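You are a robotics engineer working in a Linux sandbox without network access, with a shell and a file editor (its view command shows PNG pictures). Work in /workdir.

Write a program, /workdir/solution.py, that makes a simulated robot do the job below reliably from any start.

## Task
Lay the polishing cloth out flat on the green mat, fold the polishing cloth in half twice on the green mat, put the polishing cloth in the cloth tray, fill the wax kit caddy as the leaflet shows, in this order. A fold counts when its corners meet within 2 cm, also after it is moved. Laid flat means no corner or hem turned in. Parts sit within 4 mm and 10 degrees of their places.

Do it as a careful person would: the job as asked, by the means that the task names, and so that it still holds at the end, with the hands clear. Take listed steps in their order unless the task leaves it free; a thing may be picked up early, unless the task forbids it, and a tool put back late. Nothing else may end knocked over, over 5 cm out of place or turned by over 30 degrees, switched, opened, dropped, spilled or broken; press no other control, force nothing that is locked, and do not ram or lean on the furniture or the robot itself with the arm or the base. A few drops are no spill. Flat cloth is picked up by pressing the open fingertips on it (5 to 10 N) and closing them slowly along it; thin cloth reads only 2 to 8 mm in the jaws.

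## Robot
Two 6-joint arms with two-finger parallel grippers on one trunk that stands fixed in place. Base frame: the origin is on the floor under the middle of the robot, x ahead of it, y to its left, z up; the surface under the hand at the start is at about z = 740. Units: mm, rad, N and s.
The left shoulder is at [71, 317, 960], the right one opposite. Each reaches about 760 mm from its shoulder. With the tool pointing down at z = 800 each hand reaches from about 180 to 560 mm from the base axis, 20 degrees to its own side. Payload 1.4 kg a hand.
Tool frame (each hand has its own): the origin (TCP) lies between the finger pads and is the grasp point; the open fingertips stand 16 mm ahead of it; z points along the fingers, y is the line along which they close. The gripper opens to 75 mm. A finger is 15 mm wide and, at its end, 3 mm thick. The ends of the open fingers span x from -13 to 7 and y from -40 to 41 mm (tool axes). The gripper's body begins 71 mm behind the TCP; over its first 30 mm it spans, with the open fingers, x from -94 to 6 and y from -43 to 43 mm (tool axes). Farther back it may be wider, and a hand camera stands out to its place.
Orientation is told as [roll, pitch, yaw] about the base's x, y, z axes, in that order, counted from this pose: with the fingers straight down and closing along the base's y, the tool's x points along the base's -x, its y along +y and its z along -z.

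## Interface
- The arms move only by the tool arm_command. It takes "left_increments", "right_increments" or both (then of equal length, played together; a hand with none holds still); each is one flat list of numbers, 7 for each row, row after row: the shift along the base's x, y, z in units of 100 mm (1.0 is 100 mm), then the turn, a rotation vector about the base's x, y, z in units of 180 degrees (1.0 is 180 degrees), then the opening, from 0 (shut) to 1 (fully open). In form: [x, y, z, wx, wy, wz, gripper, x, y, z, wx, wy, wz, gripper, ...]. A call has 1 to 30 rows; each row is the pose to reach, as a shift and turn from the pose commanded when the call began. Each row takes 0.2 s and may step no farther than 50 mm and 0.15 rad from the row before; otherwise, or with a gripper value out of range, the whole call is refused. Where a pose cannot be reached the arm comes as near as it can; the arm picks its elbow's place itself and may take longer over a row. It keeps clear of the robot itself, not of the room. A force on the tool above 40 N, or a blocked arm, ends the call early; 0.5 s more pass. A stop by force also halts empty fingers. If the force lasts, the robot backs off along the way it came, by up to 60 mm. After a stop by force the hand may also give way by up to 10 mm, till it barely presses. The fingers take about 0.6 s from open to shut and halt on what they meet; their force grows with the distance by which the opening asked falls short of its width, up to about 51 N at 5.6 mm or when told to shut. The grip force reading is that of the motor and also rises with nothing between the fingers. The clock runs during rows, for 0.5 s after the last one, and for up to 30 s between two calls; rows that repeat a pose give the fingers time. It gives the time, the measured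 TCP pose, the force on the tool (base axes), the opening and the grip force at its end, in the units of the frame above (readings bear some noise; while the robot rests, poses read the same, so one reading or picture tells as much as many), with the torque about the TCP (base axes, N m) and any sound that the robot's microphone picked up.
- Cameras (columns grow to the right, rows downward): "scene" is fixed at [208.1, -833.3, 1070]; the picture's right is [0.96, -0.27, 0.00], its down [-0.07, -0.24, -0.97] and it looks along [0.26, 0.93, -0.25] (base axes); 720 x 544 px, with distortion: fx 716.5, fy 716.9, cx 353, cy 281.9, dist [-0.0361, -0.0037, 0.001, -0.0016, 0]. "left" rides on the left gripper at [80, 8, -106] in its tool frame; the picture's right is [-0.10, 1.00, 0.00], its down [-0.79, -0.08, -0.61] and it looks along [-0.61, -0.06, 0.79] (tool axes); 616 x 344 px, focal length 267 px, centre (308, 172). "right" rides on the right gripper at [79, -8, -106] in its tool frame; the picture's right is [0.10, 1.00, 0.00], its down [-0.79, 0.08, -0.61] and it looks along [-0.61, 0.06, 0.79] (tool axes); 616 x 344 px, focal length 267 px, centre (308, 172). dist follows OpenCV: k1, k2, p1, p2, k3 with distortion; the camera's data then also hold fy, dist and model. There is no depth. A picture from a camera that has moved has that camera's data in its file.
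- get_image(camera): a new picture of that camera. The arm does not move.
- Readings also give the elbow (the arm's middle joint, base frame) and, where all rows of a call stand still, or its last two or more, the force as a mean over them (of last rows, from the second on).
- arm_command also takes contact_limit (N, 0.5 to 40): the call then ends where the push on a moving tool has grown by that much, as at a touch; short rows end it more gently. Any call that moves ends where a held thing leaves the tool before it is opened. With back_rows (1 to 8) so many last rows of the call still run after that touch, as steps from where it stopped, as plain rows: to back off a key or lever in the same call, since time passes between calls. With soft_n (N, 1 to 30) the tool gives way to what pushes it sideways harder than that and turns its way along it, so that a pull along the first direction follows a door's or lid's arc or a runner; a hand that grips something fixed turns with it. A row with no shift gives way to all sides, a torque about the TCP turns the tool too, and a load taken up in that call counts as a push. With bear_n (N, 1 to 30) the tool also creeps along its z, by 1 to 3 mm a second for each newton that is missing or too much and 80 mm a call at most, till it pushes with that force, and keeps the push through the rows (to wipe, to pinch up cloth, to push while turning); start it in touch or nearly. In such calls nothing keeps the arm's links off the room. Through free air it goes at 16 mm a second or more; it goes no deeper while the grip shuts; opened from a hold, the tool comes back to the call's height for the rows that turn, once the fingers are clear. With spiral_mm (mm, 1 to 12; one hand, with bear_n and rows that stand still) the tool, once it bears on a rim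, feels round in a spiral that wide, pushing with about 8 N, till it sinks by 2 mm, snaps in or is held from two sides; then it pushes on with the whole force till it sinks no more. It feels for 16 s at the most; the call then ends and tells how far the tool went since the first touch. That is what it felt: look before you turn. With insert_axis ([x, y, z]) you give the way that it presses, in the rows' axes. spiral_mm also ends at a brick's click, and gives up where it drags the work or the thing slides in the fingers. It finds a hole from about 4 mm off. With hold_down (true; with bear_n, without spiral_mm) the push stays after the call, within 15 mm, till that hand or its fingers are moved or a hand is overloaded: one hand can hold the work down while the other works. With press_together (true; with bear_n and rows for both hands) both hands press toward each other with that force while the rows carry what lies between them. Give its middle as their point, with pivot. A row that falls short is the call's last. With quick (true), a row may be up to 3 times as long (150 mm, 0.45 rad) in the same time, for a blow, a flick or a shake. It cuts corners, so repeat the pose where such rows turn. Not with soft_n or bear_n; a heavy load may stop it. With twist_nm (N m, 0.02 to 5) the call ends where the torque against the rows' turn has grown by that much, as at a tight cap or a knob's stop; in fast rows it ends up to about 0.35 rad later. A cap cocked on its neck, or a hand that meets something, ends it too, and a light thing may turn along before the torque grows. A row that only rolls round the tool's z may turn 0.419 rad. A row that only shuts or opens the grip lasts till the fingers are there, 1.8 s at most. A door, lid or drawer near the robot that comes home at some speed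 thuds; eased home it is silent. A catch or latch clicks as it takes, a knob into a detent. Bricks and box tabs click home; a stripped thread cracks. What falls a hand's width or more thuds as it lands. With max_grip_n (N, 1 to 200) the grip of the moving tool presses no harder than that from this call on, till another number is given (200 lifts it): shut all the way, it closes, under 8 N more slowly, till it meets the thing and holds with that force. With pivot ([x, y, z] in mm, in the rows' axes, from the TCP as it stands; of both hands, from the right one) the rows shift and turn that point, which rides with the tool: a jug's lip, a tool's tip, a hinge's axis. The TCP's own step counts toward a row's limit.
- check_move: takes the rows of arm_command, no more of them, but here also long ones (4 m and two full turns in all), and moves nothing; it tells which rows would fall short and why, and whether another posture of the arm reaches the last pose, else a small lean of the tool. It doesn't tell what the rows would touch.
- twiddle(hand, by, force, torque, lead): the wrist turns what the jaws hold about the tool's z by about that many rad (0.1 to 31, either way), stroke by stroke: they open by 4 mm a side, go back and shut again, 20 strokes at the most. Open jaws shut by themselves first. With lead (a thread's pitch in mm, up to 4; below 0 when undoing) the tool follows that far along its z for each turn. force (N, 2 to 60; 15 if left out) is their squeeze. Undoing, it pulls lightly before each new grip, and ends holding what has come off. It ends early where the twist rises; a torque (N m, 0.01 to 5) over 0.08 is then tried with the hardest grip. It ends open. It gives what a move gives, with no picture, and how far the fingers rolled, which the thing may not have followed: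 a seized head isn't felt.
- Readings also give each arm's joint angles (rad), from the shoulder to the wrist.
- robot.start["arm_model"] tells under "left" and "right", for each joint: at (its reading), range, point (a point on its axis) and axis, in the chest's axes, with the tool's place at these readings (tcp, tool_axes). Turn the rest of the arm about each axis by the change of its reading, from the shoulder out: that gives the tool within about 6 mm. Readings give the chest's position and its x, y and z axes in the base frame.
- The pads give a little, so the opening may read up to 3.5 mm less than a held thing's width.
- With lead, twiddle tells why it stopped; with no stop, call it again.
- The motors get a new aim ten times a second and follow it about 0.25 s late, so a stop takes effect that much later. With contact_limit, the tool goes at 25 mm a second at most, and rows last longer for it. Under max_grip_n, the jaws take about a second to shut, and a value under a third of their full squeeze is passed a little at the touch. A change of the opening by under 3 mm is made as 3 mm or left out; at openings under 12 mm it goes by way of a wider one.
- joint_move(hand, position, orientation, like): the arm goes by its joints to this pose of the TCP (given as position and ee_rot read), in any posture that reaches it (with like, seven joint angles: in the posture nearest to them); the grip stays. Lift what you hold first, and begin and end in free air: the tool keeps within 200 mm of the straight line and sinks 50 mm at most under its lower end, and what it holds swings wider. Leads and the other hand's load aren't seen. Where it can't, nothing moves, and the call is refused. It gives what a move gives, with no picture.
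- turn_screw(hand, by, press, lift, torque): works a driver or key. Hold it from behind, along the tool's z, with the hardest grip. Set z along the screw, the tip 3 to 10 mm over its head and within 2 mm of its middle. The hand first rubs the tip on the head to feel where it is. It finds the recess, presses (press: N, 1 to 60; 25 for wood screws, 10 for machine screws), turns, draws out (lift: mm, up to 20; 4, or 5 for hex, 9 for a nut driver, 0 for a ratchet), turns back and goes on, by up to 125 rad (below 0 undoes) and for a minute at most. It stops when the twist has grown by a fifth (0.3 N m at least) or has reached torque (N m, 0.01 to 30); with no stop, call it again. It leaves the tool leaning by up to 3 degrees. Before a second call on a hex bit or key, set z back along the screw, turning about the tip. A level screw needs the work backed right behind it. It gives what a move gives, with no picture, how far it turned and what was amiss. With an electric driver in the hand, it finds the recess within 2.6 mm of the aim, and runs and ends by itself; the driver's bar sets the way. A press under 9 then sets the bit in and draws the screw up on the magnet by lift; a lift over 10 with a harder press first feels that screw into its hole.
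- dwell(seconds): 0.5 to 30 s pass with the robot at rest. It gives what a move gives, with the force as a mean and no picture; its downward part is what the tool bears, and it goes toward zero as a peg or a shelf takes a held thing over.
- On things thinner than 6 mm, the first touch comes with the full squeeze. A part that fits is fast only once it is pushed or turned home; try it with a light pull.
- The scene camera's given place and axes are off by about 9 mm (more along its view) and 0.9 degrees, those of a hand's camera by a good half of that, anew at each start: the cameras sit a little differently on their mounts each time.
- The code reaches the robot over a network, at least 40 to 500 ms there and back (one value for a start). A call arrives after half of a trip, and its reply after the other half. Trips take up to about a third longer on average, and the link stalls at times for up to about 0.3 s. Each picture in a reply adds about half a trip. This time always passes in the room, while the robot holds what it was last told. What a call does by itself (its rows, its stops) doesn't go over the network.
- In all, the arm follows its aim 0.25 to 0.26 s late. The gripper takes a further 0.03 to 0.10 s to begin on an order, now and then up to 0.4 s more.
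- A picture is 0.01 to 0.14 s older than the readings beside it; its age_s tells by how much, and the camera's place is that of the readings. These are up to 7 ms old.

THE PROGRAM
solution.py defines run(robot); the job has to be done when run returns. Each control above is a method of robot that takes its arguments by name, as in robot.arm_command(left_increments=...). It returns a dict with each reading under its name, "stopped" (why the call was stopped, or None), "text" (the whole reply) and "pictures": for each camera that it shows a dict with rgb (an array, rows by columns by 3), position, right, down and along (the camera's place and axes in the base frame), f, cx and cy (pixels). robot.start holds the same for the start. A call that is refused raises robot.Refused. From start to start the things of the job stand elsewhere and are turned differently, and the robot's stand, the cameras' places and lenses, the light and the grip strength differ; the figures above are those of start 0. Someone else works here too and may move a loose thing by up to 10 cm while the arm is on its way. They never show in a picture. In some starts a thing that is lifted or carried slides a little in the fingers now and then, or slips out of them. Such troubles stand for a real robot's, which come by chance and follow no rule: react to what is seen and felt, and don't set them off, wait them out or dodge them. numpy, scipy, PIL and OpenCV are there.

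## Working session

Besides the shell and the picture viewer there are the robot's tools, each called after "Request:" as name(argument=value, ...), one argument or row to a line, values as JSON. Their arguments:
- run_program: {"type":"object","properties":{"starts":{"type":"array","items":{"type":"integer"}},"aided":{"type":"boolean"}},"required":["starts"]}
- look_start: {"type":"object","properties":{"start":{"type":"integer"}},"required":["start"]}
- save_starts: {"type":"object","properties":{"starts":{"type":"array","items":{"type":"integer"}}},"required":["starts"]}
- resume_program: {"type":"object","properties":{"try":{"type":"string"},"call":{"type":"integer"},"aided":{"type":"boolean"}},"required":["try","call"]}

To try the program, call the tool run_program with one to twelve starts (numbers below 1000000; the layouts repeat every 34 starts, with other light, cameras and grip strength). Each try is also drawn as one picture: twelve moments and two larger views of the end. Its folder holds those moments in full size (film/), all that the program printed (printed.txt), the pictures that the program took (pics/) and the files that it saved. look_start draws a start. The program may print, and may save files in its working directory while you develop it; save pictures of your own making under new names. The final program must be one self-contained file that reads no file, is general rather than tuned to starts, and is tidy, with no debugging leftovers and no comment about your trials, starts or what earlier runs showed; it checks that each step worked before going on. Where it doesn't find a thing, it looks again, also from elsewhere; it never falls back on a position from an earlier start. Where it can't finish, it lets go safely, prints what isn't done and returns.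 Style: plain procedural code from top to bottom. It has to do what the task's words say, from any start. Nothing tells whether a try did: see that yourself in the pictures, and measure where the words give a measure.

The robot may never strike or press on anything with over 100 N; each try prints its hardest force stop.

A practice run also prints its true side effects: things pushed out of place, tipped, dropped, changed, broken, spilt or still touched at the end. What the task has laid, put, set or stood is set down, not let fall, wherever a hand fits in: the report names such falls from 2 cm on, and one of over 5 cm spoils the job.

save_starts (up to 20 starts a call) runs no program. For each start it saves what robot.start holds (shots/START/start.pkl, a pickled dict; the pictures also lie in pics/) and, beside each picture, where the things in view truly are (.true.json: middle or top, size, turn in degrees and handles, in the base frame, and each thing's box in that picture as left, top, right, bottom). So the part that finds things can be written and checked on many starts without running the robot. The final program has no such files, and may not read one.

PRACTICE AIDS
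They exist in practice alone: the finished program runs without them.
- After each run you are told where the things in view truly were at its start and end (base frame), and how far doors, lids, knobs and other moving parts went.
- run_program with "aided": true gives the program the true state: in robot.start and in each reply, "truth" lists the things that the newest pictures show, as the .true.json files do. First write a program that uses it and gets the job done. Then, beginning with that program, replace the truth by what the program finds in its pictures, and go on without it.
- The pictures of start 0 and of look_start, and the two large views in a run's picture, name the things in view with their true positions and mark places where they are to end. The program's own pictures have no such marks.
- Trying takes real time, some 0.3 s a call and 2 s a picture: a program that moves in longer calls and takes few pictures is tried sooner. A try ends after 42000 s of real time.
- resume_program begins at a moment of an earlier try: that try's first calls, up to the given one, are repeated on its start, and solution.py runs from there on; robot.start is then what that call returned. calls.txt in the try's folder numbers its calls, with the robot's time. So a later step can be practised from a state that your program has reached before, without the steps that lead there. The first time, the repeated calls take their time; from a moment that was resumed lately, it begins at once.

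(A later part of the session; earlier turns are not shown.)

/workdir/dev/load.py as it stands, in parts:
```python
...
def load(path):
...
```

View /workdir/view/a.png

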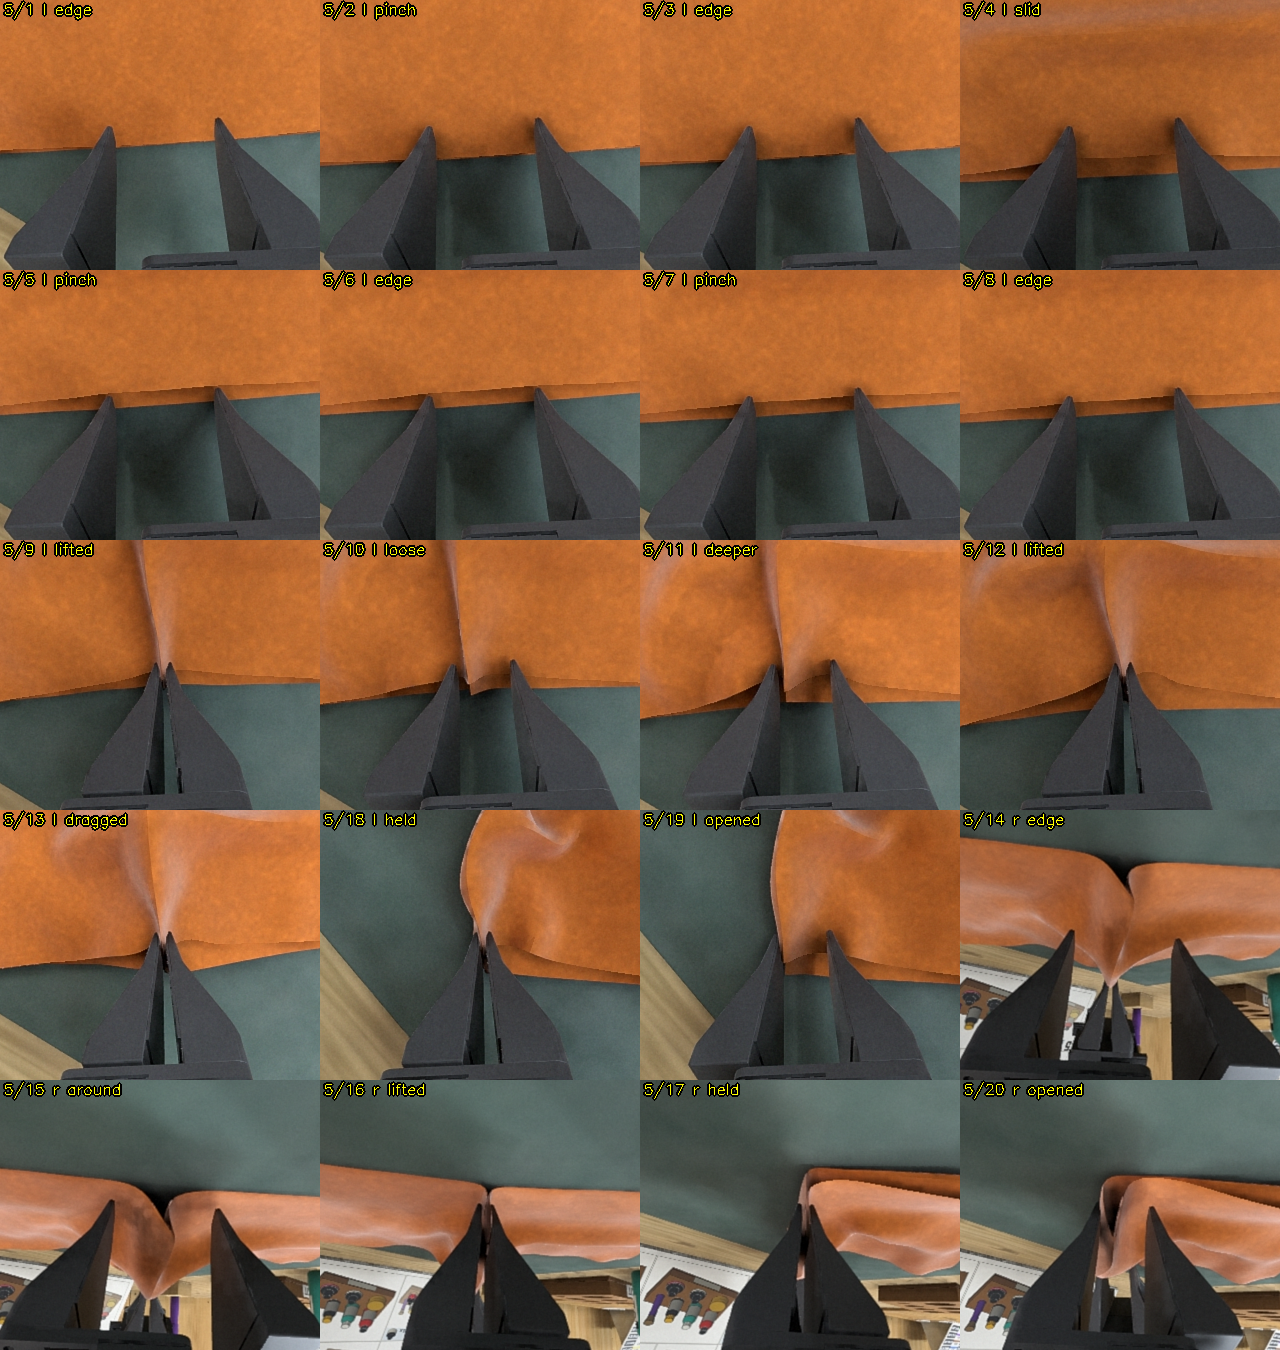

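```bash
cd /workdir; cat src/p1_model.py
```

```text
"""Spread, fold and stow the polishing cloth, then fill the wax kit caddy.

Lengths are in mm and angles in rad, in the base frame. Poses are true poses: the errors of
the arms and of the hand cameras are estimated from the mat, the caddy and the fingertips.
"""
import itertools
import pickle, time  #DEV

import cv2
import numpy as np
from scipy.ndimage import gaussian_filter1d, maximum_filter1d, minimum_filter1d
from scipy.optimize import least_squares
from scipy.spatial import cKDTree
from scipy.spatial.transform import Rotation

DEG = np.pi / 180
UP = np.array([0.0, 0.0, 1.0])
HANDS = ("left", "right")
OTHER = {"left": "right", "right": "left"}

# The robot.
SHOULDER = {"left": np.array([60.0, 300.0, 960.0]), "right": np.array([60.0, -300.0, 960.0])}
UPPER_ARM, FOREARM, FOREARM_BEND = 264.0, np.hypot(245, 60), np.arctan2(60, 245)
WRIST_TO_TCP = np.array([44.0, 0.0, 166.3])
TOOL_DOWN = np.diag([-1.0, 1.0, -1.0])
JOINT_LOW = np.array([-2.5, -1.536, 0.035, -1.536, -1.536, -2.059])
JOINT_HIGH = np.array([2.5, 2.059, 3.054, 1.536, 1.536, 2.059])
LINK_MASS = np.array([0.15, 1.47, 0.98, 0.47, 0.4, 0.7])
STIFFNESS = np.array([80.0, 80, 80, 10, 10, 10])
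FRICTION_LAG = np.array([0.22, 0.42, 0.55, 0.40, 0.45, 0.40]) * DEG
GEAR_PLAY = np.array([0.15, 0.04, 0.02, 0.02, 0.07, 0.05]) * DEG
EXTRA_TILTS = np.arange(-60, 96, 2.5) * DEG
FULL_OPENING = 75.0
TIP_AHEAD = 16.0
# A finger from its tip on: z in the tool frame, x of its curved back, its thickness.
FINGER_PROFILE = np.array([[16, -6.5, 3], [5, -15, 4.6], [-5, -22.3, 6.5], [-12, -26, 8.2], [-26, -36, 14],
                           [-40, -49, 20], [-52, -66, 23], [-63, -94, 24]])

# Errors of one arm: joint offsets, sag per N m, play under gravity, shift and lean of its
# foot, shift and turn of its camera. Both arms, the mat and the caddy share one estimate.
OFFSET, SAG, PLAY = slice(0, 6), slice(6, 12), slice(12, 18)
SHIFT, LEAN, CAMERA_SHIFT, CAMERA_TURN = slice(18, 21), slice(21, 24), slice(24, 27), slice(27, 30)
ERROR_MEAN = np.r_[np.zeros(6), np.array([0, .03, .1, .2, 0, 0, 0, 0, 0, .1, .1, .35]) * DEG, np.zeros(12)]
ERROR_SPREAD = np.r_[np.array([.7, 1, 1.5, 2, 2, 2.5, 0, .1, .15, .4, .3, 0, 0, .05, .08, .2, .15, .3]) * DEG,
                     7, 3, 3, .3 * DEG, .6 * DEG, 0, 3.5, 3.5, 3.5, np.full(3, .45 * DEG)]
SLOTS = {"left": slice(0, 30), "right": slice(30, 60), "mat": slice(60, 63), "caddy": slice(63, 66)}

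# The things of the job.
TABLE_Z, MAT_Z = 740.0, 743.0
MAT_HALF = np.array([180.0, 210.0])
SHORT, LONG, DIAGONAL = 300.0, 360.0, 469.0
PINCH_PUSH, BRUSH_PUSH, RIDGE_OPENING, WIDE_RIDGE = 8.0, 6.0, 48.0, 56.0
TIP_INSET, FLAP, EDGE = 30.0, 14.0, 11.0

state = {}


class GiveUp(Exception):
    """The job cannot be carried on."""


def log(*words):  #DEV
    with np.printoptions(precision=1, suppress=True, linewidth=200), open("log.txt", "a") as f:  #DEV
        print("%6.1f %5d" % (state["reading"]["time_s"], time.time() - state["t0"]), *words, file=f)  #DEV


# ---------------------------------------------------------------- geometry

def turn(axis, angle):
    """Rotation matrices about the x (0), y (1) or z (2) axis."""
    angle = np.asarray(angle, float)
    matrix = np.zeros(angle.shape + (3, 3))
    i, j = (axis + 1) % 3, (axis + 2) % 3
    matrix[..., axis, axis] = 1
    matrix[..., i, i] = matrix[..., j, j] = np.cos(angle)
    matrix[..., j, i] = np.sin(angle)
    matrix[..., i, j] = -np.sin(angle)
    return matrix


def spun(vector):
    return Rotation.from_rotvec(vector).as_matrix()


def turn_between(first, second):
    return Rotation.from_matrix(second @ first.T).as_rotvec()


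def apply(matrix, vector):
    return np.einsum("...ij,...j->...i", matrix, vector)


def length(vector):
    return np.linalg.norm(vector, axis=-1)


def unit(vector):
    vector = np.asarray(vector, float)
    return vector / (length(vector)[..., None] + 1e-9)


def bearing(vector):
    return np.arctan2(vector[..., 1], vector[..., 0])


def heading(angle):
    return np.stack([np.cos(angle), np.sin(angle)], -1)


def wrapped(angle):
    return (angle + np.pi) % (2 * np.pi) - np.pi


def across(vector):
    return np.stack([-vector[..., 1], vector[..., 0]], -1)


def at_height(xy, z):
    xy = np.asarray(xy, float)[..., :2]
    return np.concatenate([xy, np.broadcast_to(np.asarray(z, float)[..., None], xy.shape[:-1] + (1,))], -1)


def combinations(*choices):
    """One flat array for each argument, together holding every combination."""
    return [grid.ravel() for grid in np.meshgrid(*choices, indexing="ij")]


def tool_turn(yaw, tilt=0.0, side=0.0, spin=0.0):
    """Tool axes: fingers down and facing yaw, then tilted forward, to the side, and spun."""
    return turn(2, yaw) @ turn(1, -np.asarray(tilt)) @ turn(0, side) @ turn(2, spin) @ TOOL_DOWN


# ---------------------------------------------------------------- arm model

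def chain(hand, q):
    """Joint places, joint axes, TCP and tool axes of a flawless arm."""
    frame = turn(2, q[..., 0])
    place = SHOULDER[hand] + np.zeros(q.shape[:-1] + (3,))
    places, axes = [place], [frame[..., 2]]
    steps = (((20, 0, 0), 1, 0), ((0, 0, UPPER_ARM), 1, np.pi / 2), ((245, 0, 60), 1, np.pi / 2),
             ((0, 0, -74), 0, 0), ((0, 0, 0), 2, 0))
    for joint, (link, axis, zero) in enumerate(steps, 1):
        place = place + frame @ np.array(link, float)
        frame = frame @ turn(axis, q[..., joint] - zero)
        places.append(place)
        axes.append(frame[..., axis])
    frame = frame @ TOOL_DOWN
    return np.stack(places, -2), np.stack(axes, -2), place + frame @ WRIST_TO_TCP, frame


def solve_chain(hand, position, axes):
    """Joint angles of a flawless arm; not a number where the pose is too far."""
    wrist = position - axes @ WRIST_TO_TCP - SHOULDER[hand]
    swing = bearing(wrist)
    rest = turn(2, -swing) @ axes @ TOOL_DOWN
    pitch = np.arctan2(rest[..., 0, 2], rest[..., 2, 2])
    out = length(wrist[..., :2]) - 20 + 74 * np.sin(pitch)
    up = wrist[..., 2] + 74 * np.cos(pitch)
    span = np.hypot(out, up)
    with np.errstate(invalid="ignore"):
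        shoulder = np.arctan2(out, up) - np.arccos((UPPER_ARM ** 2 + span ** 2 - FOREARM ** 2) / (2 * UPPER_ARM * span))
        elbow = np.arccos((span ** 2 - UPPER_ARM ** 2 - FOREARM ** 2) / (2 * UPPER_ARM * FOREARM)) + FOREARM_BEND
    return np.stack([swing, shoulder, elbow, pitch - shoulder - elbow + np.pi,
                     -np.arcsin(np.clip(rest[..., 1, 2], -1, 1)), np.arctan2(rest[..., 1, 0], rest[..., 1, 1])], -1)


def gravity_torque(hand, q):
    places, axes, _, tool = chain(hand, q)
    centres = (places + np.concatenate([places[..., 1:, :], places[..., 5:, :]], -2)) / 2
    centres[..., 5, :] += tool @ np.array([5.0, 0.0, 70.0])
    weight = 9.81e-3 * LINK_MASS[:, None]
    moment = np.flip(np.cumsum(np.flip(weight * centres, -2), -2), -2) - np.cumsum(weight[::-1], 0)[::-1] * places
    return np.sum(np.cross(UP, moment) * axes, -1)


def yielding(hand, q, force):
    """How far the motors' aims lie beyond q when the fingertips push with this force."""
    places, axes, position, tool = chain(hand, q)
    tips = position + TIP_AHEAD * tool[..., 2]
    return 1e-3 * np.cross(axes, tips[..., None, :] - places) @ force / STIFFNESS


def errors_of(name):
    return state["estimate"][SLOTS[name]]


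def joint_error(hand, q):
    errors, torque = errors_of(hand), gravity_torque(hand, q)
    return errors[OFFSET] + errors[SAG] * torque + errors[PLAY] * np.tanh(torque / 0.05)


def true_pose(hand, q, sense=0.0):
    """Where the tool is when the motors read q; sense is the way that each joint last went."""
    errors = errors_of(hand)
    _, _, position, axes = chain(hand, q + joint_error(hand, q) - GEAR_PLAY * sense)
    lean = spun(errors[LEAN])
    return SHOULDER[hand] + errors[SHIFT] + (position - SHOULDER[hand]) @ lean.T, lean @ axes


def motor_angles(hand, position, axes):
    errors = errors_of(hand)
    lean = spun(errors[LEAN])
    q = solve_chain(hand, SHOULDER[hand] + (position - SHOULDER[hand] - errors[SHIFT]) @ lean, lean.T @ axes)
    return q - joint_error(hand, q - errors[OFFSET])


def slack(q):
    """How far the joints are from their ends and the arm from being stretched; below 0 is out of reach."""
    ends = np.minimum(q - JOINT_LOW, JOINT_HIGH - q).min(-1) - 0.035
    return np.nan_to_num(np.minimum(ends, (q[..., 2] - FOREARM_BEND - 0.3) / 2), nan=-1.0)


def camera_pose(hand, position, axes):
    errors, (place, turned) = errors_of(hand), state["mount"][hand]
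    return position + axes @ (place + errors[CAMERA_SHIFT]), axes @ spun(errors[CAMERA_TURN]) @ turned


def read_angles(hand):
    angles, sign = state["reading"][hand + "_joint angles"], 1 if hand == "left" else -1
    return np.array([-sign * angles[0], angles[1], angles[3], angles[4], sign * (angles[5] - np.pi / 2), sign * angles[6]])


def read_sense(hand):
    return np.tanh((state["aim"][hand] - read_angles(hand)) / 0.004)


def tool_pose(hand):
    return true_pose(hand, read_angles(hand), read_sense(hand))


def jaw_width(hand):
    return state["reading"][hand + "_grip_width"]


def wake(robot):
    """Take over the start readings; nothing is known yet of the room."""
    state.clear()
    state.update(robot=robot, reading=robot.start, aim={}, goal={}, sense={}, push={}, grip={}, mount={}, lens={},
                 holding={}, parts={}, fixtures={})
    state["t0"], state["pictures"] = time.time(), []  #DEV
    state["estimate"] = np.r_[ERROR_MEAN, ERROR_MEAN, np.zeros(6)]
    state["doubt"] = np.diag(np.r_[ERROR_SPREAD, ERROR_SPREAD, np.zeros(6)] ** 2)
    for hand in HANDS:
        q, picture = read_angles(hand), robot.start["pictures"][hand]
        _, _, position, axes = chain(hand, q)
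        state["aim"][hand], state["goal"][hand], state["sense"][hand], state["push"][hand] = q, q, np.zeros(6), np.zeros(3)
        state["grip"][hand] = jaw_width(hand)
        state["mount"][hand] = (axes.T @ (picture["position"] - position), axes.T @ given_axes(picture))
        state["lens"][hand] = (picture["f"], np.array([picture["cx"], picture["cy"]]), picture["rgb"].shape[1::-1])


def given_axes(picture):
    return Rotation.from_matrix(np.array([picture["right"], picture["down"], picture["along"]]).T).as_matrix()
```

```bash
cd /workdir; cat src/p2_motion.py
```

```text
# ---------------------------------------------------------------- clearance

def hand_points(opening):
    """Points on the fingers, the gripper's body and the camera's stick, in the tool frame."""
    points = []
    for z, back, thick in FINGER_PROFILE:
        for x, side in itertools.product(np.linspace(6, back, 2 + int(6 - back) // 22), (-1, 1)):
            points += [(x, side * opening / 2, z), (x, side * (opening / 2 + thick * (1 - (6 - x) / 170)), z)]
    points += itertools.product((-94, -69, -44, -19, 6), (-47, -24, 0, 24, 47), (-71, -98))
    points += [(x, 0, -112) for x in (20, 40, 60)]
    points += itertools.product((70, 102), (-19, 19), (-98, -128))
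    return np.array(points, float)


def arm_balls(hand, q):
    """Centres and radii of balls that cover the wrist and the two long links."""
    places, _, position, axes = chain(hand, q + errors_of(hand)[OFFSET])
    shoulder, elbow, knuckle, wrist = (places[..., k, :] for k in (1, 2, 3, 4))
    centres = [wrist + axes[..., 2] * 40, wrist, (wrist + knuckle) / 2, knuckle]
    centres += [elbow + (knuckle - elbow) * k / 4 for k in range(4)] + [(shoulder + elbow) / 2]
    return np.stack(centres, -2) + errors_of(hand)[SHIFT], np.array([36, 52, 52, 42, 45, 40, 40, 40, 45.0])


def box_distance(points, box):
    centre, axes, half = box
    beyond = np.abs((points - centre) @ axes) - half
    return length(np.maximum(beyond, 0)) + np.minimum(beyond.max(-1), 0)


def post_distance(points, xy, radius, top):
    out, up = length(points[..., :2] - xy) - radius, points[..., 2] - top
    return np.hypot(np.maximum(out, 0), np.maximum(up, 0)) + np.minimum(np.maximum(out, up), 0)


def room_distance(points, ignore=()):
    """Distance from points to the nearest thing that stands on the table or belongs to the robot's trunk."""
    nearest = box_distance(points, (np.array([-20.0, 0, 875]), np.eye(3), np.array([150.0, 400, 45])))
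    nearest = np.minimum(nearest, box_distance(points, (np.array([0.0, 0, 840]), np.eye(3), np.array([170.0, 170, 80]))))
    nearest = np.minimum(nearest, post_distance(points, np.array([-40.0, 0]), 60, 1700))
    for name, box in state["fixtures"].items():
        if name not in ignore:
            nearest = np.minimum(nearest, box_distance(points, box))
    for name, part in state["parts"].items():
        if name not in ignore:
            for radius, height in part["shape"]:
                nearest = np.minimum(nearest, post_distance(points, part["xy"], radius, part["foot"] + height))
    return nearest


def clearance(hand, q, opening, ignore=(), other=None):
    """Least gap between an arm at q and the room or the other arm; the fingertips may touch the table."""
    position, axes = true_pose(hand, q)
    model = hand_points(opening)
    points = position[..., None, :] + model @ np.swapaxes(axes, -1, -2)
    centres, radii = arm_balls(hand, q)
    gap = np.minimum(room_distance(points, ignore).min(-1), (room_distance(centres[..., :8, :], ignore) - radii[:8]).min(-1))
    gap = np.minimum(gap, points[..., model[:, 2] < -30, 2].min(-1) - TABLE_Z)
    if "arm" not in ignore:
        other = state["goal"][OTHER[hand]] if other is None else other
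        gap = np.minimum(gap, arms_gap(hand, q, other))
    return np.nan_to_num(gap, nan=-99.0)


def padded_balls(hand, q):
    """Centres and radii of balls that cover an arm and its hand, with the margin that the robot keeps by itself."""
    pairs = np.array([[0, 12, -2, 22], [-15, 18, -30, 30], [-48, 20, -56, 34], [-10, 20, -58, 32], [-72, 22, -85, 38], [-22, 22, -85, 38]], float)
    hand_balls = np.vstack([pairs, pairs * (1, -1, 1, 1), [[45, 0, -112, 23], [86, 0, -112, 36]]])
    centres, radii = arm_balls(hand, q)
    position, axes = true_pose(hand, q)
    return (np.concatenate([centres, position[..., None, :] + hand_balls[:, :3] @ np.swapaxes(axes, -1, -2)], -2),
            np.r_[radii + (15, 19, 19, 22, 33, 22, 22, 22, 25), hand_balls[:, 3]])


def arms_gap(hand, q, other):
    """Least gap between this arm at q and the other one at its angles."""
    (mine, my_radii), (theirs, their_radii) = padded_balls(hand, q), padded_balls(OTHER[hand], other)
    squares = np.sum(mine ** 2, -1)[..., :, None] + np.sum(theirs ** 2, -1)[..., None, :] - 2 * mine @ np.swapaxes(theirs, -1, -2)
    return (np.sqrt(np.abs(squares)) - my_radii[:, None] - their_radii).min((-1, -2))


# ---------------------------------------------------------------- motion

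def goal_pose(hand):
    return true_pose(hand, state["goal"][hand])


def straight(first, second, count):
    """Poses on the line from one pose to another, without the first."""
    share = np.arange(1, count + 1)[:, None] / count
    return first[0] + share * (second[0] - first[0]), spun(share * turn_between(first[1], second[1])) @ first[1]


def line_rows(hand, start, position, axes, step):
    first = true_pose(hand, start)
    count = max(length(position - first[0]) / step, length(turn_between(first[1], axes)) / min(0.12, step / 120))
    return motor_angles(hand, *straight(first, (position, axes), int(np.ceil(count + 1e-6))))


def joint_rows(hand, start, end, step):
    shares = np.linspace(0, 1, 41)
    effort = np.r_[0, np.cumsum(row_effort(hand, start + shares[:, None] * (end - start), step, 0.12) + 1e-9)]
    shares = np.interp(np.linspace(0, effort[-1], int(np.ceil(effort[-1])) + 1)[1:], effort, shares)
    return start + shares[:, None] * (end - start)


def play(paths, grips=None, rest=0, push=0.0, drags=None, **options):
    """Run rows of motor angles, for one hand or both. Tells whether all were carried out.

    The fingertips press down with push, and sideways with their hand's drag times as much.
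    """
    grips, drags = grips or {}, drags or {}
    count = rest + max([len(rows) for rows in paths.values()] + [np.size(grip) for grip in grips.values()])
    tracks, pieces = {}, np.ones(count, int)
    for hand in set(paths) | set(grips):
        rows, grip = np.reshape(paths.get(hand, state["goal"][hand]), (-1, 6)), np.atleast_1d(grips.get(hand, state["grip"][hand]))
        if np.isnan(rows).any():
            raise GiveUp("a pose is out of reach")
        aims = motor_aims(hand, prolonged(rows, count), np.outer(prolonged(np.atleast_1d(push), count), np.r_[drags.get(hand, (0, 0)), -1]))
        tracks[hand] = aims, prolonged(grip, count)
        fine = row_effort(hand, between(aims, np.arange(4 * count + 1) / 4), 46.0, 0.138).reshape(count, 4)
        pieces = np.maximum(pieces, np.ceil(4 * fine.max(1)).astype(int))
    marks = np.concatenate([row + np.arange(1, number + 1) / number for row, number in enumerate(pieces)])
    for begin in range(0, len(marks), 30):
        increments = {}
        for hand, (aims, grip) in tracks.items():
            chunk = marks[begin:begin + 30]
            increments[hand + "_increments"] = to_increments(hand, between(aims, chunk), grip[np.ceil(chunk - 1e-9).astype(int) - 1])
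        try:
            reading = state["reading"] = state["robot"].arm_command(**increments, **options)
        except state["robot"].Refused:
            reading = dict(state["reading"], stopped="refused")
        state.setdefault("calls", []).append(({hand: state["aim"][hand].copy() for hand in HANDS}, {k: v for k, v in reading.items() if k not in ("pictures", "text")}, options))  #DEV
        for hand in tracks:  #DEV
            log(" ", hand, len(increments[hand + "_increments"]) // 7, "rows to", goal_pose(hand)[0], "off", tool_pose(hand)[0] - goal_pose(hand)[0], "F", reading[hand + "_force"], "w", jaw_width(hand), reading["stopped"] or "", [(k, v) for k, v in reading.items() if not k.startswith(("left_", "right_", "chest", "time", "text", "pictures", "stopped", "truth", "left joints", "right joints", "stops so far"))] or "")  #DEV
        if reading["stopped"] or any("out of reach" in key for key in reading):
            log("  TEXT", reading["stopped"], [line for line in reading["text"].splitlines() if not line.startswith(("left_", "right_", "chest", "time", "left joints", "right joints"))])  #DEV
            state["stopped"] = str(reading["stopped"])
            for hand in HANDS:
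                if "now the measured one" in state["stopped"]:
                    take_over(hand, read_angles(hand))
                elif hand in tracks:
                    command_afresh(hand)
            return False
    return True


def take_over(hand, q):
    state["goal"][hand] = state["aim"][hand] = q
    state["sense"][hand], state["push"][hand] = np.zeros(6), np.zeros(3)


def command_afresh(hand):
    """After a call that ended early, command the pose at which the arm stands, or one a little higher."""
    reading, q = state["reading"], read_angles(hand)
    _, _, position, axes = chain(hand, q)
    for rise in (0.0, 10.0, 25.0):
        try:
            state["reading"] = state["robot"].joint_move(hand=hand, position=(position + rise * UP).tolist(),
                                                         orientation=reading[hand + "_ee_rot"], like=reading[hand + "_joint angles"])
        except state["robot"].Refused as e:
            log("  TEXT afresh", e)  #DEV
            continue
        q = solve_chain(hand, position + rise * UP, axes)
        break
    take_over(hand, read_angles(hand) if np.isnan(q).any() else q)


def between(rows, marks):
    return np.stack([np.interp(marks, np.arange(len(rows)), column) for column in rows.T], -1)


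def prolonged(rows, count):
    return rows[np.minimum(np.arange(count), len(rows) - 1)]


def row_effort(hand, rows, step, swing):
    """The steps from row to row, as shares of the longest allowed shift or turn."""
    _, _, positions, axes = chain(hand, rows)
    turns = Rotation.from_matrix(axes[1:] @ np.swapaxes(axes[:-1], 1, 2)).magnitude()
    return np.maximum(length(np.diff(positions, axis=0)) / step, turns / swing)


def motor_aims(hand, rows, pushes):
    """The aims for the motors, from the present one on: each joint is led by as much as friction and the push hold it back."""
    aims = [state["aim"][hand]]
    for q, push in zip(rows, pushes):
        changed = np.any(q != state["goal"][hand]) or np.any(push != state["push"][hand])
        state["sense"][hand] = np.clip(state["sense"][hand] + (q - state["goal"][hand]) / 0.003, -1, 1)
        state["goal"][hand], state["push"][hand] = q, push
        aims.append(q + FRICTION_LAG * state["sense"][hand] + yielding(hand, q, push) if changed else aims[-1])
    return np.array(aims)


def to_increments(hand, aims, grips):
    _, _, origin, origin_axes = chain(hand, state["aim"][hand])
    _, _, positions, axes = chain(hand, aims)
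    state["aim"][hand], state["grip"][hand] = aims[-1], grips[-1]
    rows = np.c_[(positions - origin) / 100, turn_between(origin_axes, axes) / np.pi, np.clip(np.divide(grips, FULL_OPENING), 0, 1)]
    return rows.ravel().tolist()


def slide(hand, position, axes=None, step=25.0, grip=None, **options):
    """Move the tool on a straight line."""
    axes = goal_pose(hand)[1] if axes is None else axes
    rows = line_rows(hand, state["goal"][hand], np.asarray(position, float), axes, step)
    return play({hand: rows}, None if grip is None else {hand: grip}, **options)


def settle(hands, within=1.5, tries=2):
    """Push the joints that friction has left short of their goal."""
    for _ in range(tries):
        increments = {}
        for hand in hands:
            if length(tool_pose(hand)[0] - goal_pose(hand)[0]) > within:
                q, aim = read_angles(hand), state["aim"][hand]
                missing = state["goal"][hand] + GEAR_PLAY * read_sense(hand) - q
                way = np.sign(missing)
                pushed = q + missing + way * np.maximum(FRICTION_LAG * 0.8, way * (aim - q))
                pushed = np.where(np.abs(missing) > 0.1 * DEG, pushed, aim)
                pushed = state["goal"][hand] + np.clip(pushed - state["goal"][hand], -2 * DEG, 2 * DEG)
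                increments[hand + "_increments"] = to_increments(hand, pushed[None], [state["grip"][hand]])
        if not increments:
            return
        state["reading"] = state["robot"].arm_command(**increments)
        log("  settle", [tool_pose(hand)[0] - goal_pose(hand)[0] for hand in hands])  #DEV


def raised(hand, q, rise, retreat):
    """The posture that holds the tool higher and nearer, tilted outward as far as the wrist needs; or None."""
    position, axes = true_pose(hand, q)
    outward = np.array([np.cos(q[0]), np.sin(q[0]), 0.0])
    tilt, back = combinations(np.arange(0, 70, 6) * DEG, np.array([0.0, 25, 50, -25]))
    options = motor_angles(hand, position + rise * UP - (back[:, None] + retreat) * outward, spun(tilt[:, None] * np.cross(outward, UP)) @ axes)
    cost = np.where(slack(options) > 0.01, tilt + np.abs(back) / 60, np.inf)
    return options[np.argmin(cost)] if np.isfinite(cost.min()) else None


def route(hand, end, opening, ignore=(), step=42.0, load=None):
    """Rows to a posture that keep clear of the room: direct if possible, else over the top."""
    start = state["goal"][hand]

    def gaps(rows):
        gap = clearance(hand, rows, opening, ignore)
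        position, axes = true_pose(hand, rows)
        gap = np.minimum(gap, position[:, 2] - MAT_Z)
        if load is not None:
            points = position[:, None] + load @ np.swapaxes(axes, 1, 2)
            gap = np.minimum(gap, np.minimum(room_distance(points, ignore), points[..., 2] - TABLE_Z).min(-1))
        return gap

    first, last = gaps(np.array([start, end]))
    best, best_score = None, -np.inf
    for away, toward in sorted(itertools.product(((0, 0), (50, 0), (110, 0), (30, 65), (180, 0)), repeat=2), key=np.sum):
        stops = [start, raised(hand, start, *away) if any(away) else start, raised(hand, end, *toward) if any(toward) else end, end]
        if any(stop is None for stop in stops):
            continue
        legs = [(a, b) for a, b in zip(stops, stops[1:]) if a is not b]
        fine = np.vstack([joint_rows(hand, a, b, 14.0) for a, b in legs])
        way = np.cumsum(length(np.diff(true_pose(hand, np.vstack([start, fine]))[0], axis=0)))
        wanted = np.minimum(25, np.minimum(first - 2 + 0.2 * way, last - 2 + 0.2 * (way[-1] - way)))
        score = (gaps(fine) - wanted).min()
        if score > best_score:
            best, best_score = legs, score
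        if score >= 0:
            break
    if best_score < -15:
        return None
    return np.vstack([joint_rows(hand, a, b, step) for a, b in best])


def leaning(hand, position, axes):
    """Tilt, side tilt and spin of the tool, counted from the way that the arm reaches; the spin within the wrist's range."""
    rest = turn(2, -bearing(position - SHOULDER[hand])) @ axes @ TOOL_DOWN
    return np.stack([-np.arctan2(rest[..., 0, 2], rest[..., 2, 2]), -np.arcsin(rest[..., 1, 2]),
                     np.clip(np.arctan2(rest[..., 1, 0], rest[..., 1, 1]), -1.85, 1.85)], -1)


def tilted_postures(hand, positions, leanings, ignore=()):
    """For each position the postures with that leaning and any further tilt, and what each of them costs."""
    tilt, side, spin = leanings.T[..., None]
    options = motor_angles(hand, positions[:, None], tool_turn(bearing(positions - SHOULDER[hand])[:, None], tilt + EXTRA_TILTS, side, spin))
    usable = (slack(options) > 0) & (np.abs(tilt + EXTRA_TILTS) < 40 * DEG + (positions[:, 2:] - MAT_Z - 20) / 200)
    gap = np.zeros(usable.shape)
    gap[usable] = clearance(hand, options[usable], 10.0, ("arm", *ignore))
    return options, np.where(gap > 0, EXTRA_TILTS ** 2 + (np.maximum(20 - gap, 0) / 10) ** 2, np.inf)


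def carry_rows(hand, positions, axes, ignore=()):
    """Rows that take the TCP through the positions and end with these axes, tilted outward as far as the arm needs.

    A position that cannot be held is drawn toward the middle of the arm's range.
    """
    leanings = np.linspace(leaning(hand, *goal_pose(hand)), leaning(hand, positions[-1], axes), len(positions) + 1)[1:]
    options, cost = tilted_postures(hand, positions, leanings, ignore)
    for _ in range(20):
        beyond = ~np.isfinite(cost.min(1))
        if not beyond.any():
            break
        log("BEYOND", hand, positions[beyond].round().tolist())  #DEV
        easy = SHOULDER[hand] + at_height(380 * unit((positions - SHOULDER[hand])[:, :2]), -60)
        positions = positions + 8 * beyond[:, None] * unit(easy - positions)
        options[beyond], cost[beyond] = tilted_postures(hand, positions[beyond], leanings[beyond], ignore)
    else:
        raise GiveUp("the %s hand cannot carry the cloth that way" % hand)
    cost[-1] *= 20
    jump = 16 * (EXTRA_TILTS[:, None] - EXTRA_TILTS) ** 2
    total, came_from = 16 * EXTRA_TILTS ** 2 + cost[0], []
    for row_cost in cost[1:]:
        came_from.append(np.argmin(total + jump, 1))
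        total = np.min(total + jump, 1) + row_cost
    chosen = [int(np.argmin(total))]
    for links in came_from[::-1]:
        chosen.append(links[chosen[-1]])
    return options[np.arange(len(positions)), chosen[::-1]]


def parted(paths, ignore):
    """Both arms' rows with the tools leant so that the arms keep a gap; the TCPs go the same way."""
    poses = {hand: true_pose(hand, rows) for hand, rows in paths.items()}
    blend = np.maximum(1 - np.abs(np.linspace(0, 5, len(paths["left"]) + 1)[1:, None] - np.arange(1, 6)), 0)
    best, random = np.zeros((2, 5, 3)), np.random.default_rng(0)
    for spread in np.geomspace(0.25, 0.04, 30):
        trials = best + spread * random.normal(size=(24, 2, 5, 3)) * (random.random((24, 2, 5, 1)) < 0.35)
        trials[0] = best
        rows, cost = {}, 0.0
        for hand, lean in zip(HANDS, np.moveaxis(blend @ trials, 1, 0)):
            rows[hand] = motor_angles(hand, poses[hand][0], spun(lean.reshape(-1, 3)).reshape(lean.shape + (3,)) @ poses[hand][1])
            cost = cost + length(lean) ** 2 + 1000 * np.maximum(-slack(rows[hand]), 0)
            cost = cost + (np.maximum(12 - clearance(hand, rows[hand], 10.0, ("arm", *ignore)), 0) / 7) ** 2
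        cost = cost + (np.maximum(18 - arms_gap("left", rows["left"], rows["right"]), 0) / 7) ** 2
        chosen = np.argmin(np.nan_to_num(cost.sum(1), nan=np.inf))
        best = trials[chosen]
    return {hand: rows[hand][chosen] for hand in HANDS}


def carry(ways, step, axes=None, ignore=()):
    """Take one hand or both along their points, in step with each other, and on again if a slip ends the call."""
    ways = {hand: np.vstack([goal_pose(hand)[0], way]) for hand, way in ways.items()}
    legs = np.max([length(np.diff(way, axis=0)) for way in ways.values()], 0)
    along = np.r_[0, np.cumsum(legs + 1e-6)]
    marks = np.linspace(0, along[-1], int(np.ceil(along[-1] / step)) + 1)[1:]
    courses = {hand: (np.stack([np.interp(marks, along, column) for column in way.T], -1), axes[hand] if axes else goal_pose(hand)[1])
               for hand, way in ways.items()}
    paths = {hand: carry_rows(hand, *course, ignore) for hand, course in courses.items()}
    if len(paths) == 2 and arms_gap("left", paths["left"], paths["right"]).min() < 12:
        paths = parted(paths, ignore)
    if len(paths) == 2:  #DEV
        log("GAP", int(arms_gap("left", paths["left"], paths["right"]).min()))  #DEV
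    for _ in range(3):
        if play(paths):
            return True
        if "left the tool" not in state["stopped"]:
            break
        reached = np.argmin(sum(length(rows - state["goal"][hand]) for hand, rows in paths.items()))
        paths = {hand: rows[reached:] for hand, rows in paths.items()}
    return False


def within_reach(points, axes, way, most=240):
    """The least shift along a way after which each hand can hold its point, with a little to spare; or None."""
    for shift in sorted(np.arange(-most, most + 1, 10.0), key=abs):
        for hand, point in points.items():
            positions = point + np.outer([shift - 6, shift + 6], at_height(way, 0))
            if not np.isfinite(tilted_postures(hand, positions, leaning(hand, positions, axes[hand]))[1].min(1)).all():
                break
        else:
            return shift
    return None


def travel(hand, end, grip=None, ignore=(), step=42.0, load=None):
    """Go to a posture through free air. Tells whether the arm got there."""
    opening = state["grip"][hand] if grip is None else grip
    for _ in range(2):
        rows = route(hand, end, max(opening, jaw_width(hand)), ignore, step, load)
        if rows is not None and play({hand: rows}, {hand: opening}):
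            return True
        if OTHER[hand] not in state["holding"]:
            park(OTHER[hand])
    return False


def park(hand):
    """Fold an arm away, high up on its own side."""
    sign = 1 if hand == "left" else -1
    q = np.array([sign * 0.75, -0.15, 1.65, 1.35, 0.0, 0.0])
    if np.abs(state["goal"][hand] - q).max() > 0.05:
        rows = route(hand, q, jaw_width(hand))
        if rows is not None:
            play({hand: rows})
```

```bash
cd /workdir/dev; cat v11.py; cat load.py; cat ../src/x_dev.py | cut -c1-220; python3 - <<'E'
from load import *
V=load('023_start5')
print([(i+1,v.get('tag'),v['hand'][0]) for i,v in enumerate(V)])
E
```

```text
# python3 v11.py RUN start n1,n2,.. cols scale [x0 x1 y0 y1]: whole pictures
from load import *
V=load(f'{sys.argv[1]}_start{sys.argv[2]}'); c=list(map(int,sys.argv[6:10])) if len(sys.argv)>6 else [0,616,0,344]
show([label(V[int(n)-1]['rgb'][c[2]:c[3],c[0]:c[1]].copy(),f"{n} {V[int(n)-1].get('tag','')}") for n in sys.argv[3].split(',')],int(sys.argv[4]),'m',float(sys.argv[5]))
import sys,os,pickle,glob,time; sys.path.insert(0,'/workdir'); os.chdir('/tmp')
import solution as S
from solution import *
np.set_printoptions(precision=1,suppress=True,linewidth=200)
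def load(path):
    d=pickle.load(open(path if path.startswith('/') else '/workdir/runs/'+path+'/views.pkl','rb'))
    state.clear(); state.update(d); state['pictures']=d['views']; state['t0']=time.time()
    for v in d['views']: v['soft']=cv2.GaussianBlur(v['rgb'].astype(np.float32),(0,0),0.8)+4
    for v in d['views']:
        if 'free' not in v:
            v['free']=free_pixels(v['hand'],v['opening'])
            if 'other' in v:
                px=table_grid((0,0),v['free'].shape[::-1],1)
                v['free'][behind_arm(v['place'],v['place']+rays(v,px),OTHER[v['hand']],v['other'])]=0
    return d['views']
def show(ims,cols,name='m',scale=1):
    ims=[np.ascontiguousarray(i if i.ndim==3 else np.dstack([i]*3)).astype(np.uint8) for i in ims]
    H=max(i.shape[0] for i in ims); W=max(i.shape[1] for i in ims)
    ims=[np.pad(i,((0,H-i.shape[0]),(0,W-i.shape[1]),(0,0))) for i in ims]
    ims+=[ims[0]*0]*(-len(ims)%cols)
    im=np.vstack([np.hstack(ims[k:k+cols]) for k in range(0,len(ims),cols)])
    if scale!=1: im=cv2.resize(im,None,fx=scale,fy=scale,interpolation=cv2.INTER_AREA if scale<1 else cv2.INTER_CUBIC)
    cv2.imwrite(f'/workdir/view/{name}.png',im[:,:,::-1])
def label(im,text):
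    im=np.ascontiguousarray(im.astype(np.uint8)); cv2.putText(im,str(text),(3,14),0,0.5,(0,0,0),3); cv2.putText(im,str(text),(3,14),0,0.5,(255,255,0),1); return im
def ortho(vs,cell=1.0,half=(230,280),z=MAT_Z+2):
    vs=vs if isinstance(vs,list) else [vs]
    m=errors_of('mat')
    x,y=np.meshgrid(np.arange(half[0],-half[0],-cell),np.arange(half[1],-half[1],-cell),indexing='ij')
    P=at_height(np.stack([x+m[0],y+m[1]],-1),z)
    im=np.zeros(x.shape+(3,),np.uint8)
    for v in vs[::-1]:
        ok=sees(v,P); im[ok]=sample(v['rgb'],np.clip(project(v,P),-9,9999))[ok]
    def pix(xy): 
        xy=np.asarray(xy)[...,:2]; return np.stack([(half[1]-(xy[...,1]-m[1]))/cell,(half[0]-(xy[...,0]-m[0]))/cell],-1).round().astype(np.int32)
    return im,pix
def tp(p): return tuple(int(a) for a in p)
def mat_offset(run):
    import json,re
    s=int(run.split('start')[1].split('/')[0])%34
    T={0:(440,100),1:(490,-200),2:(340,150),3:(440,150),4:(390,-100),5:(390,100),6:(340,0),7:(440,150),8:(490,-100),9:(440,0),10:(440,50),11:(390,100),12:(440,-150),13:(390,150),14:(490,-100),15:(340,100),16:(340,100),17:(440,0),18:(390,0),19:(440,100),20:(490,-100),21:(490,-100),22:(440,250),23:(390,0),24:(440,150),25:(440,150),26:(440,-50),27:(490,0),28:(440,-150),29:(490,-100),30:(490,-100),31:(390,0),32:(390,-100),33:(390,-100)}
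    c=np.array(T[s],float)
    return lambda xy: from_local('mat',np.asarray(xy,float)[...,:2]-c)
def dump(name="views"):
    keep = [{k: v for k, v in view.items() if k not in ("soft",)} for view in state["pictures"]]
    pickle.dump({"views": keep, **{k: v for k, v in state.items() if k not in ("robot", "pictures", "reading")}, "reading": {k: v for k, v in state["reading"].items() if k != "pictures"}}, open(name + ".pkl", "wb"))


def truth(name, cam="scene"):
    r = state["robot"].get_image(camera=cam)
    for t in r.get("truth", []):
        if t["name"] == name:
            return t


SHAPES = {"polish bottle": [(21, 115)], "glass rinse bottle": [(19, 110)], "tire gel bottle": [(17, 100)], "detailing brush": [(13, 129), (35, 30)],
          "car wax tin": [(28, 46)], "buffing pad": [(23, 55)], "waxing pad": [(23, 55)]}


def layout():
    if "layout" in state:
        return state["layout"]
    things = {t["name"]: t for t in state["robot"].start["truth"]}
    return min(LAYOUTS, key=lambda s: sum(length(np.array(things[k]["centre"][:2]) - v) for k, v in LAYOUTS[s].items() if k in things))


def from_true(xy):
    return from_local("mat", np.asarray(xy, float)[..., :2] - LAYOUTS[layout()]["cloth tray"] - (0, 355))


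def true_room():
    x, y, yaw = errors_of("mat")
    for name, shape in SHAPES.items():
        state["parts"][name] = {"xy": from_true(LAYOUTS[layout()][name]), "foot": 740.0, "shape": shape}
    state["fixtures"]["tray"] = (at_height(from_local("mat", (0, -355)), 754), turn(2, yaw), np.array([128, 113, 14.0]))
    state["fixtures"]["leaflet"] = (np.array([x + 228 + 65 + 40, y - 30, 872 - 20]), turn(1, 0.46), np.array([45, 260, 150.0]))


def cloth_truth(tag="", cams=("scene", "right", "left")):
    t = None
    for cam in cams:
        t = t or truth("polishing cloth", cam)
    if t is None:
        return None
    c = np.array(t["own_corners"])
    log("TRUTH", tag, np.c_[c[:, :2] - LAYOUTS[layout()]["cloth tray"] - (0, 355), c[:, 2] - 743].astype(int).tolist(), "open", t["lies_open"], "top", t["top_z"] - 743, "sides", length(c - np.roll(c, -1, 0)).round(), "di
    state.setdefault("truths", []).append((len(state["pictures"]), tag, t))
    return t


[(1, 'edge', 'l'), (2, 'pinch', 'l'), (3, 'edge', 'l'), (4, 'slid', 'l'), (5, 'pinch', 'l'), (6, 'edge', 'l'), (7, 'pinch', 'l'), (8, 'edge', 'l'), (9, 'lifted', 'l'), (10, 'loose', 'l'), (11, 'deeper', 'l'), (12, 'lifted', 'l'), (13, 'dragged', 'l'), (14, 'edge', 'r'), (15, 'around', 'r'), (16, 'lifted', 'r'), (17, 'held', 'r'), (18, 'held', 'l'), (19, 'opened', 'l'), (20, 'opened', 'r'), (21, None, 'l'), (22, None, 'l')]
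```

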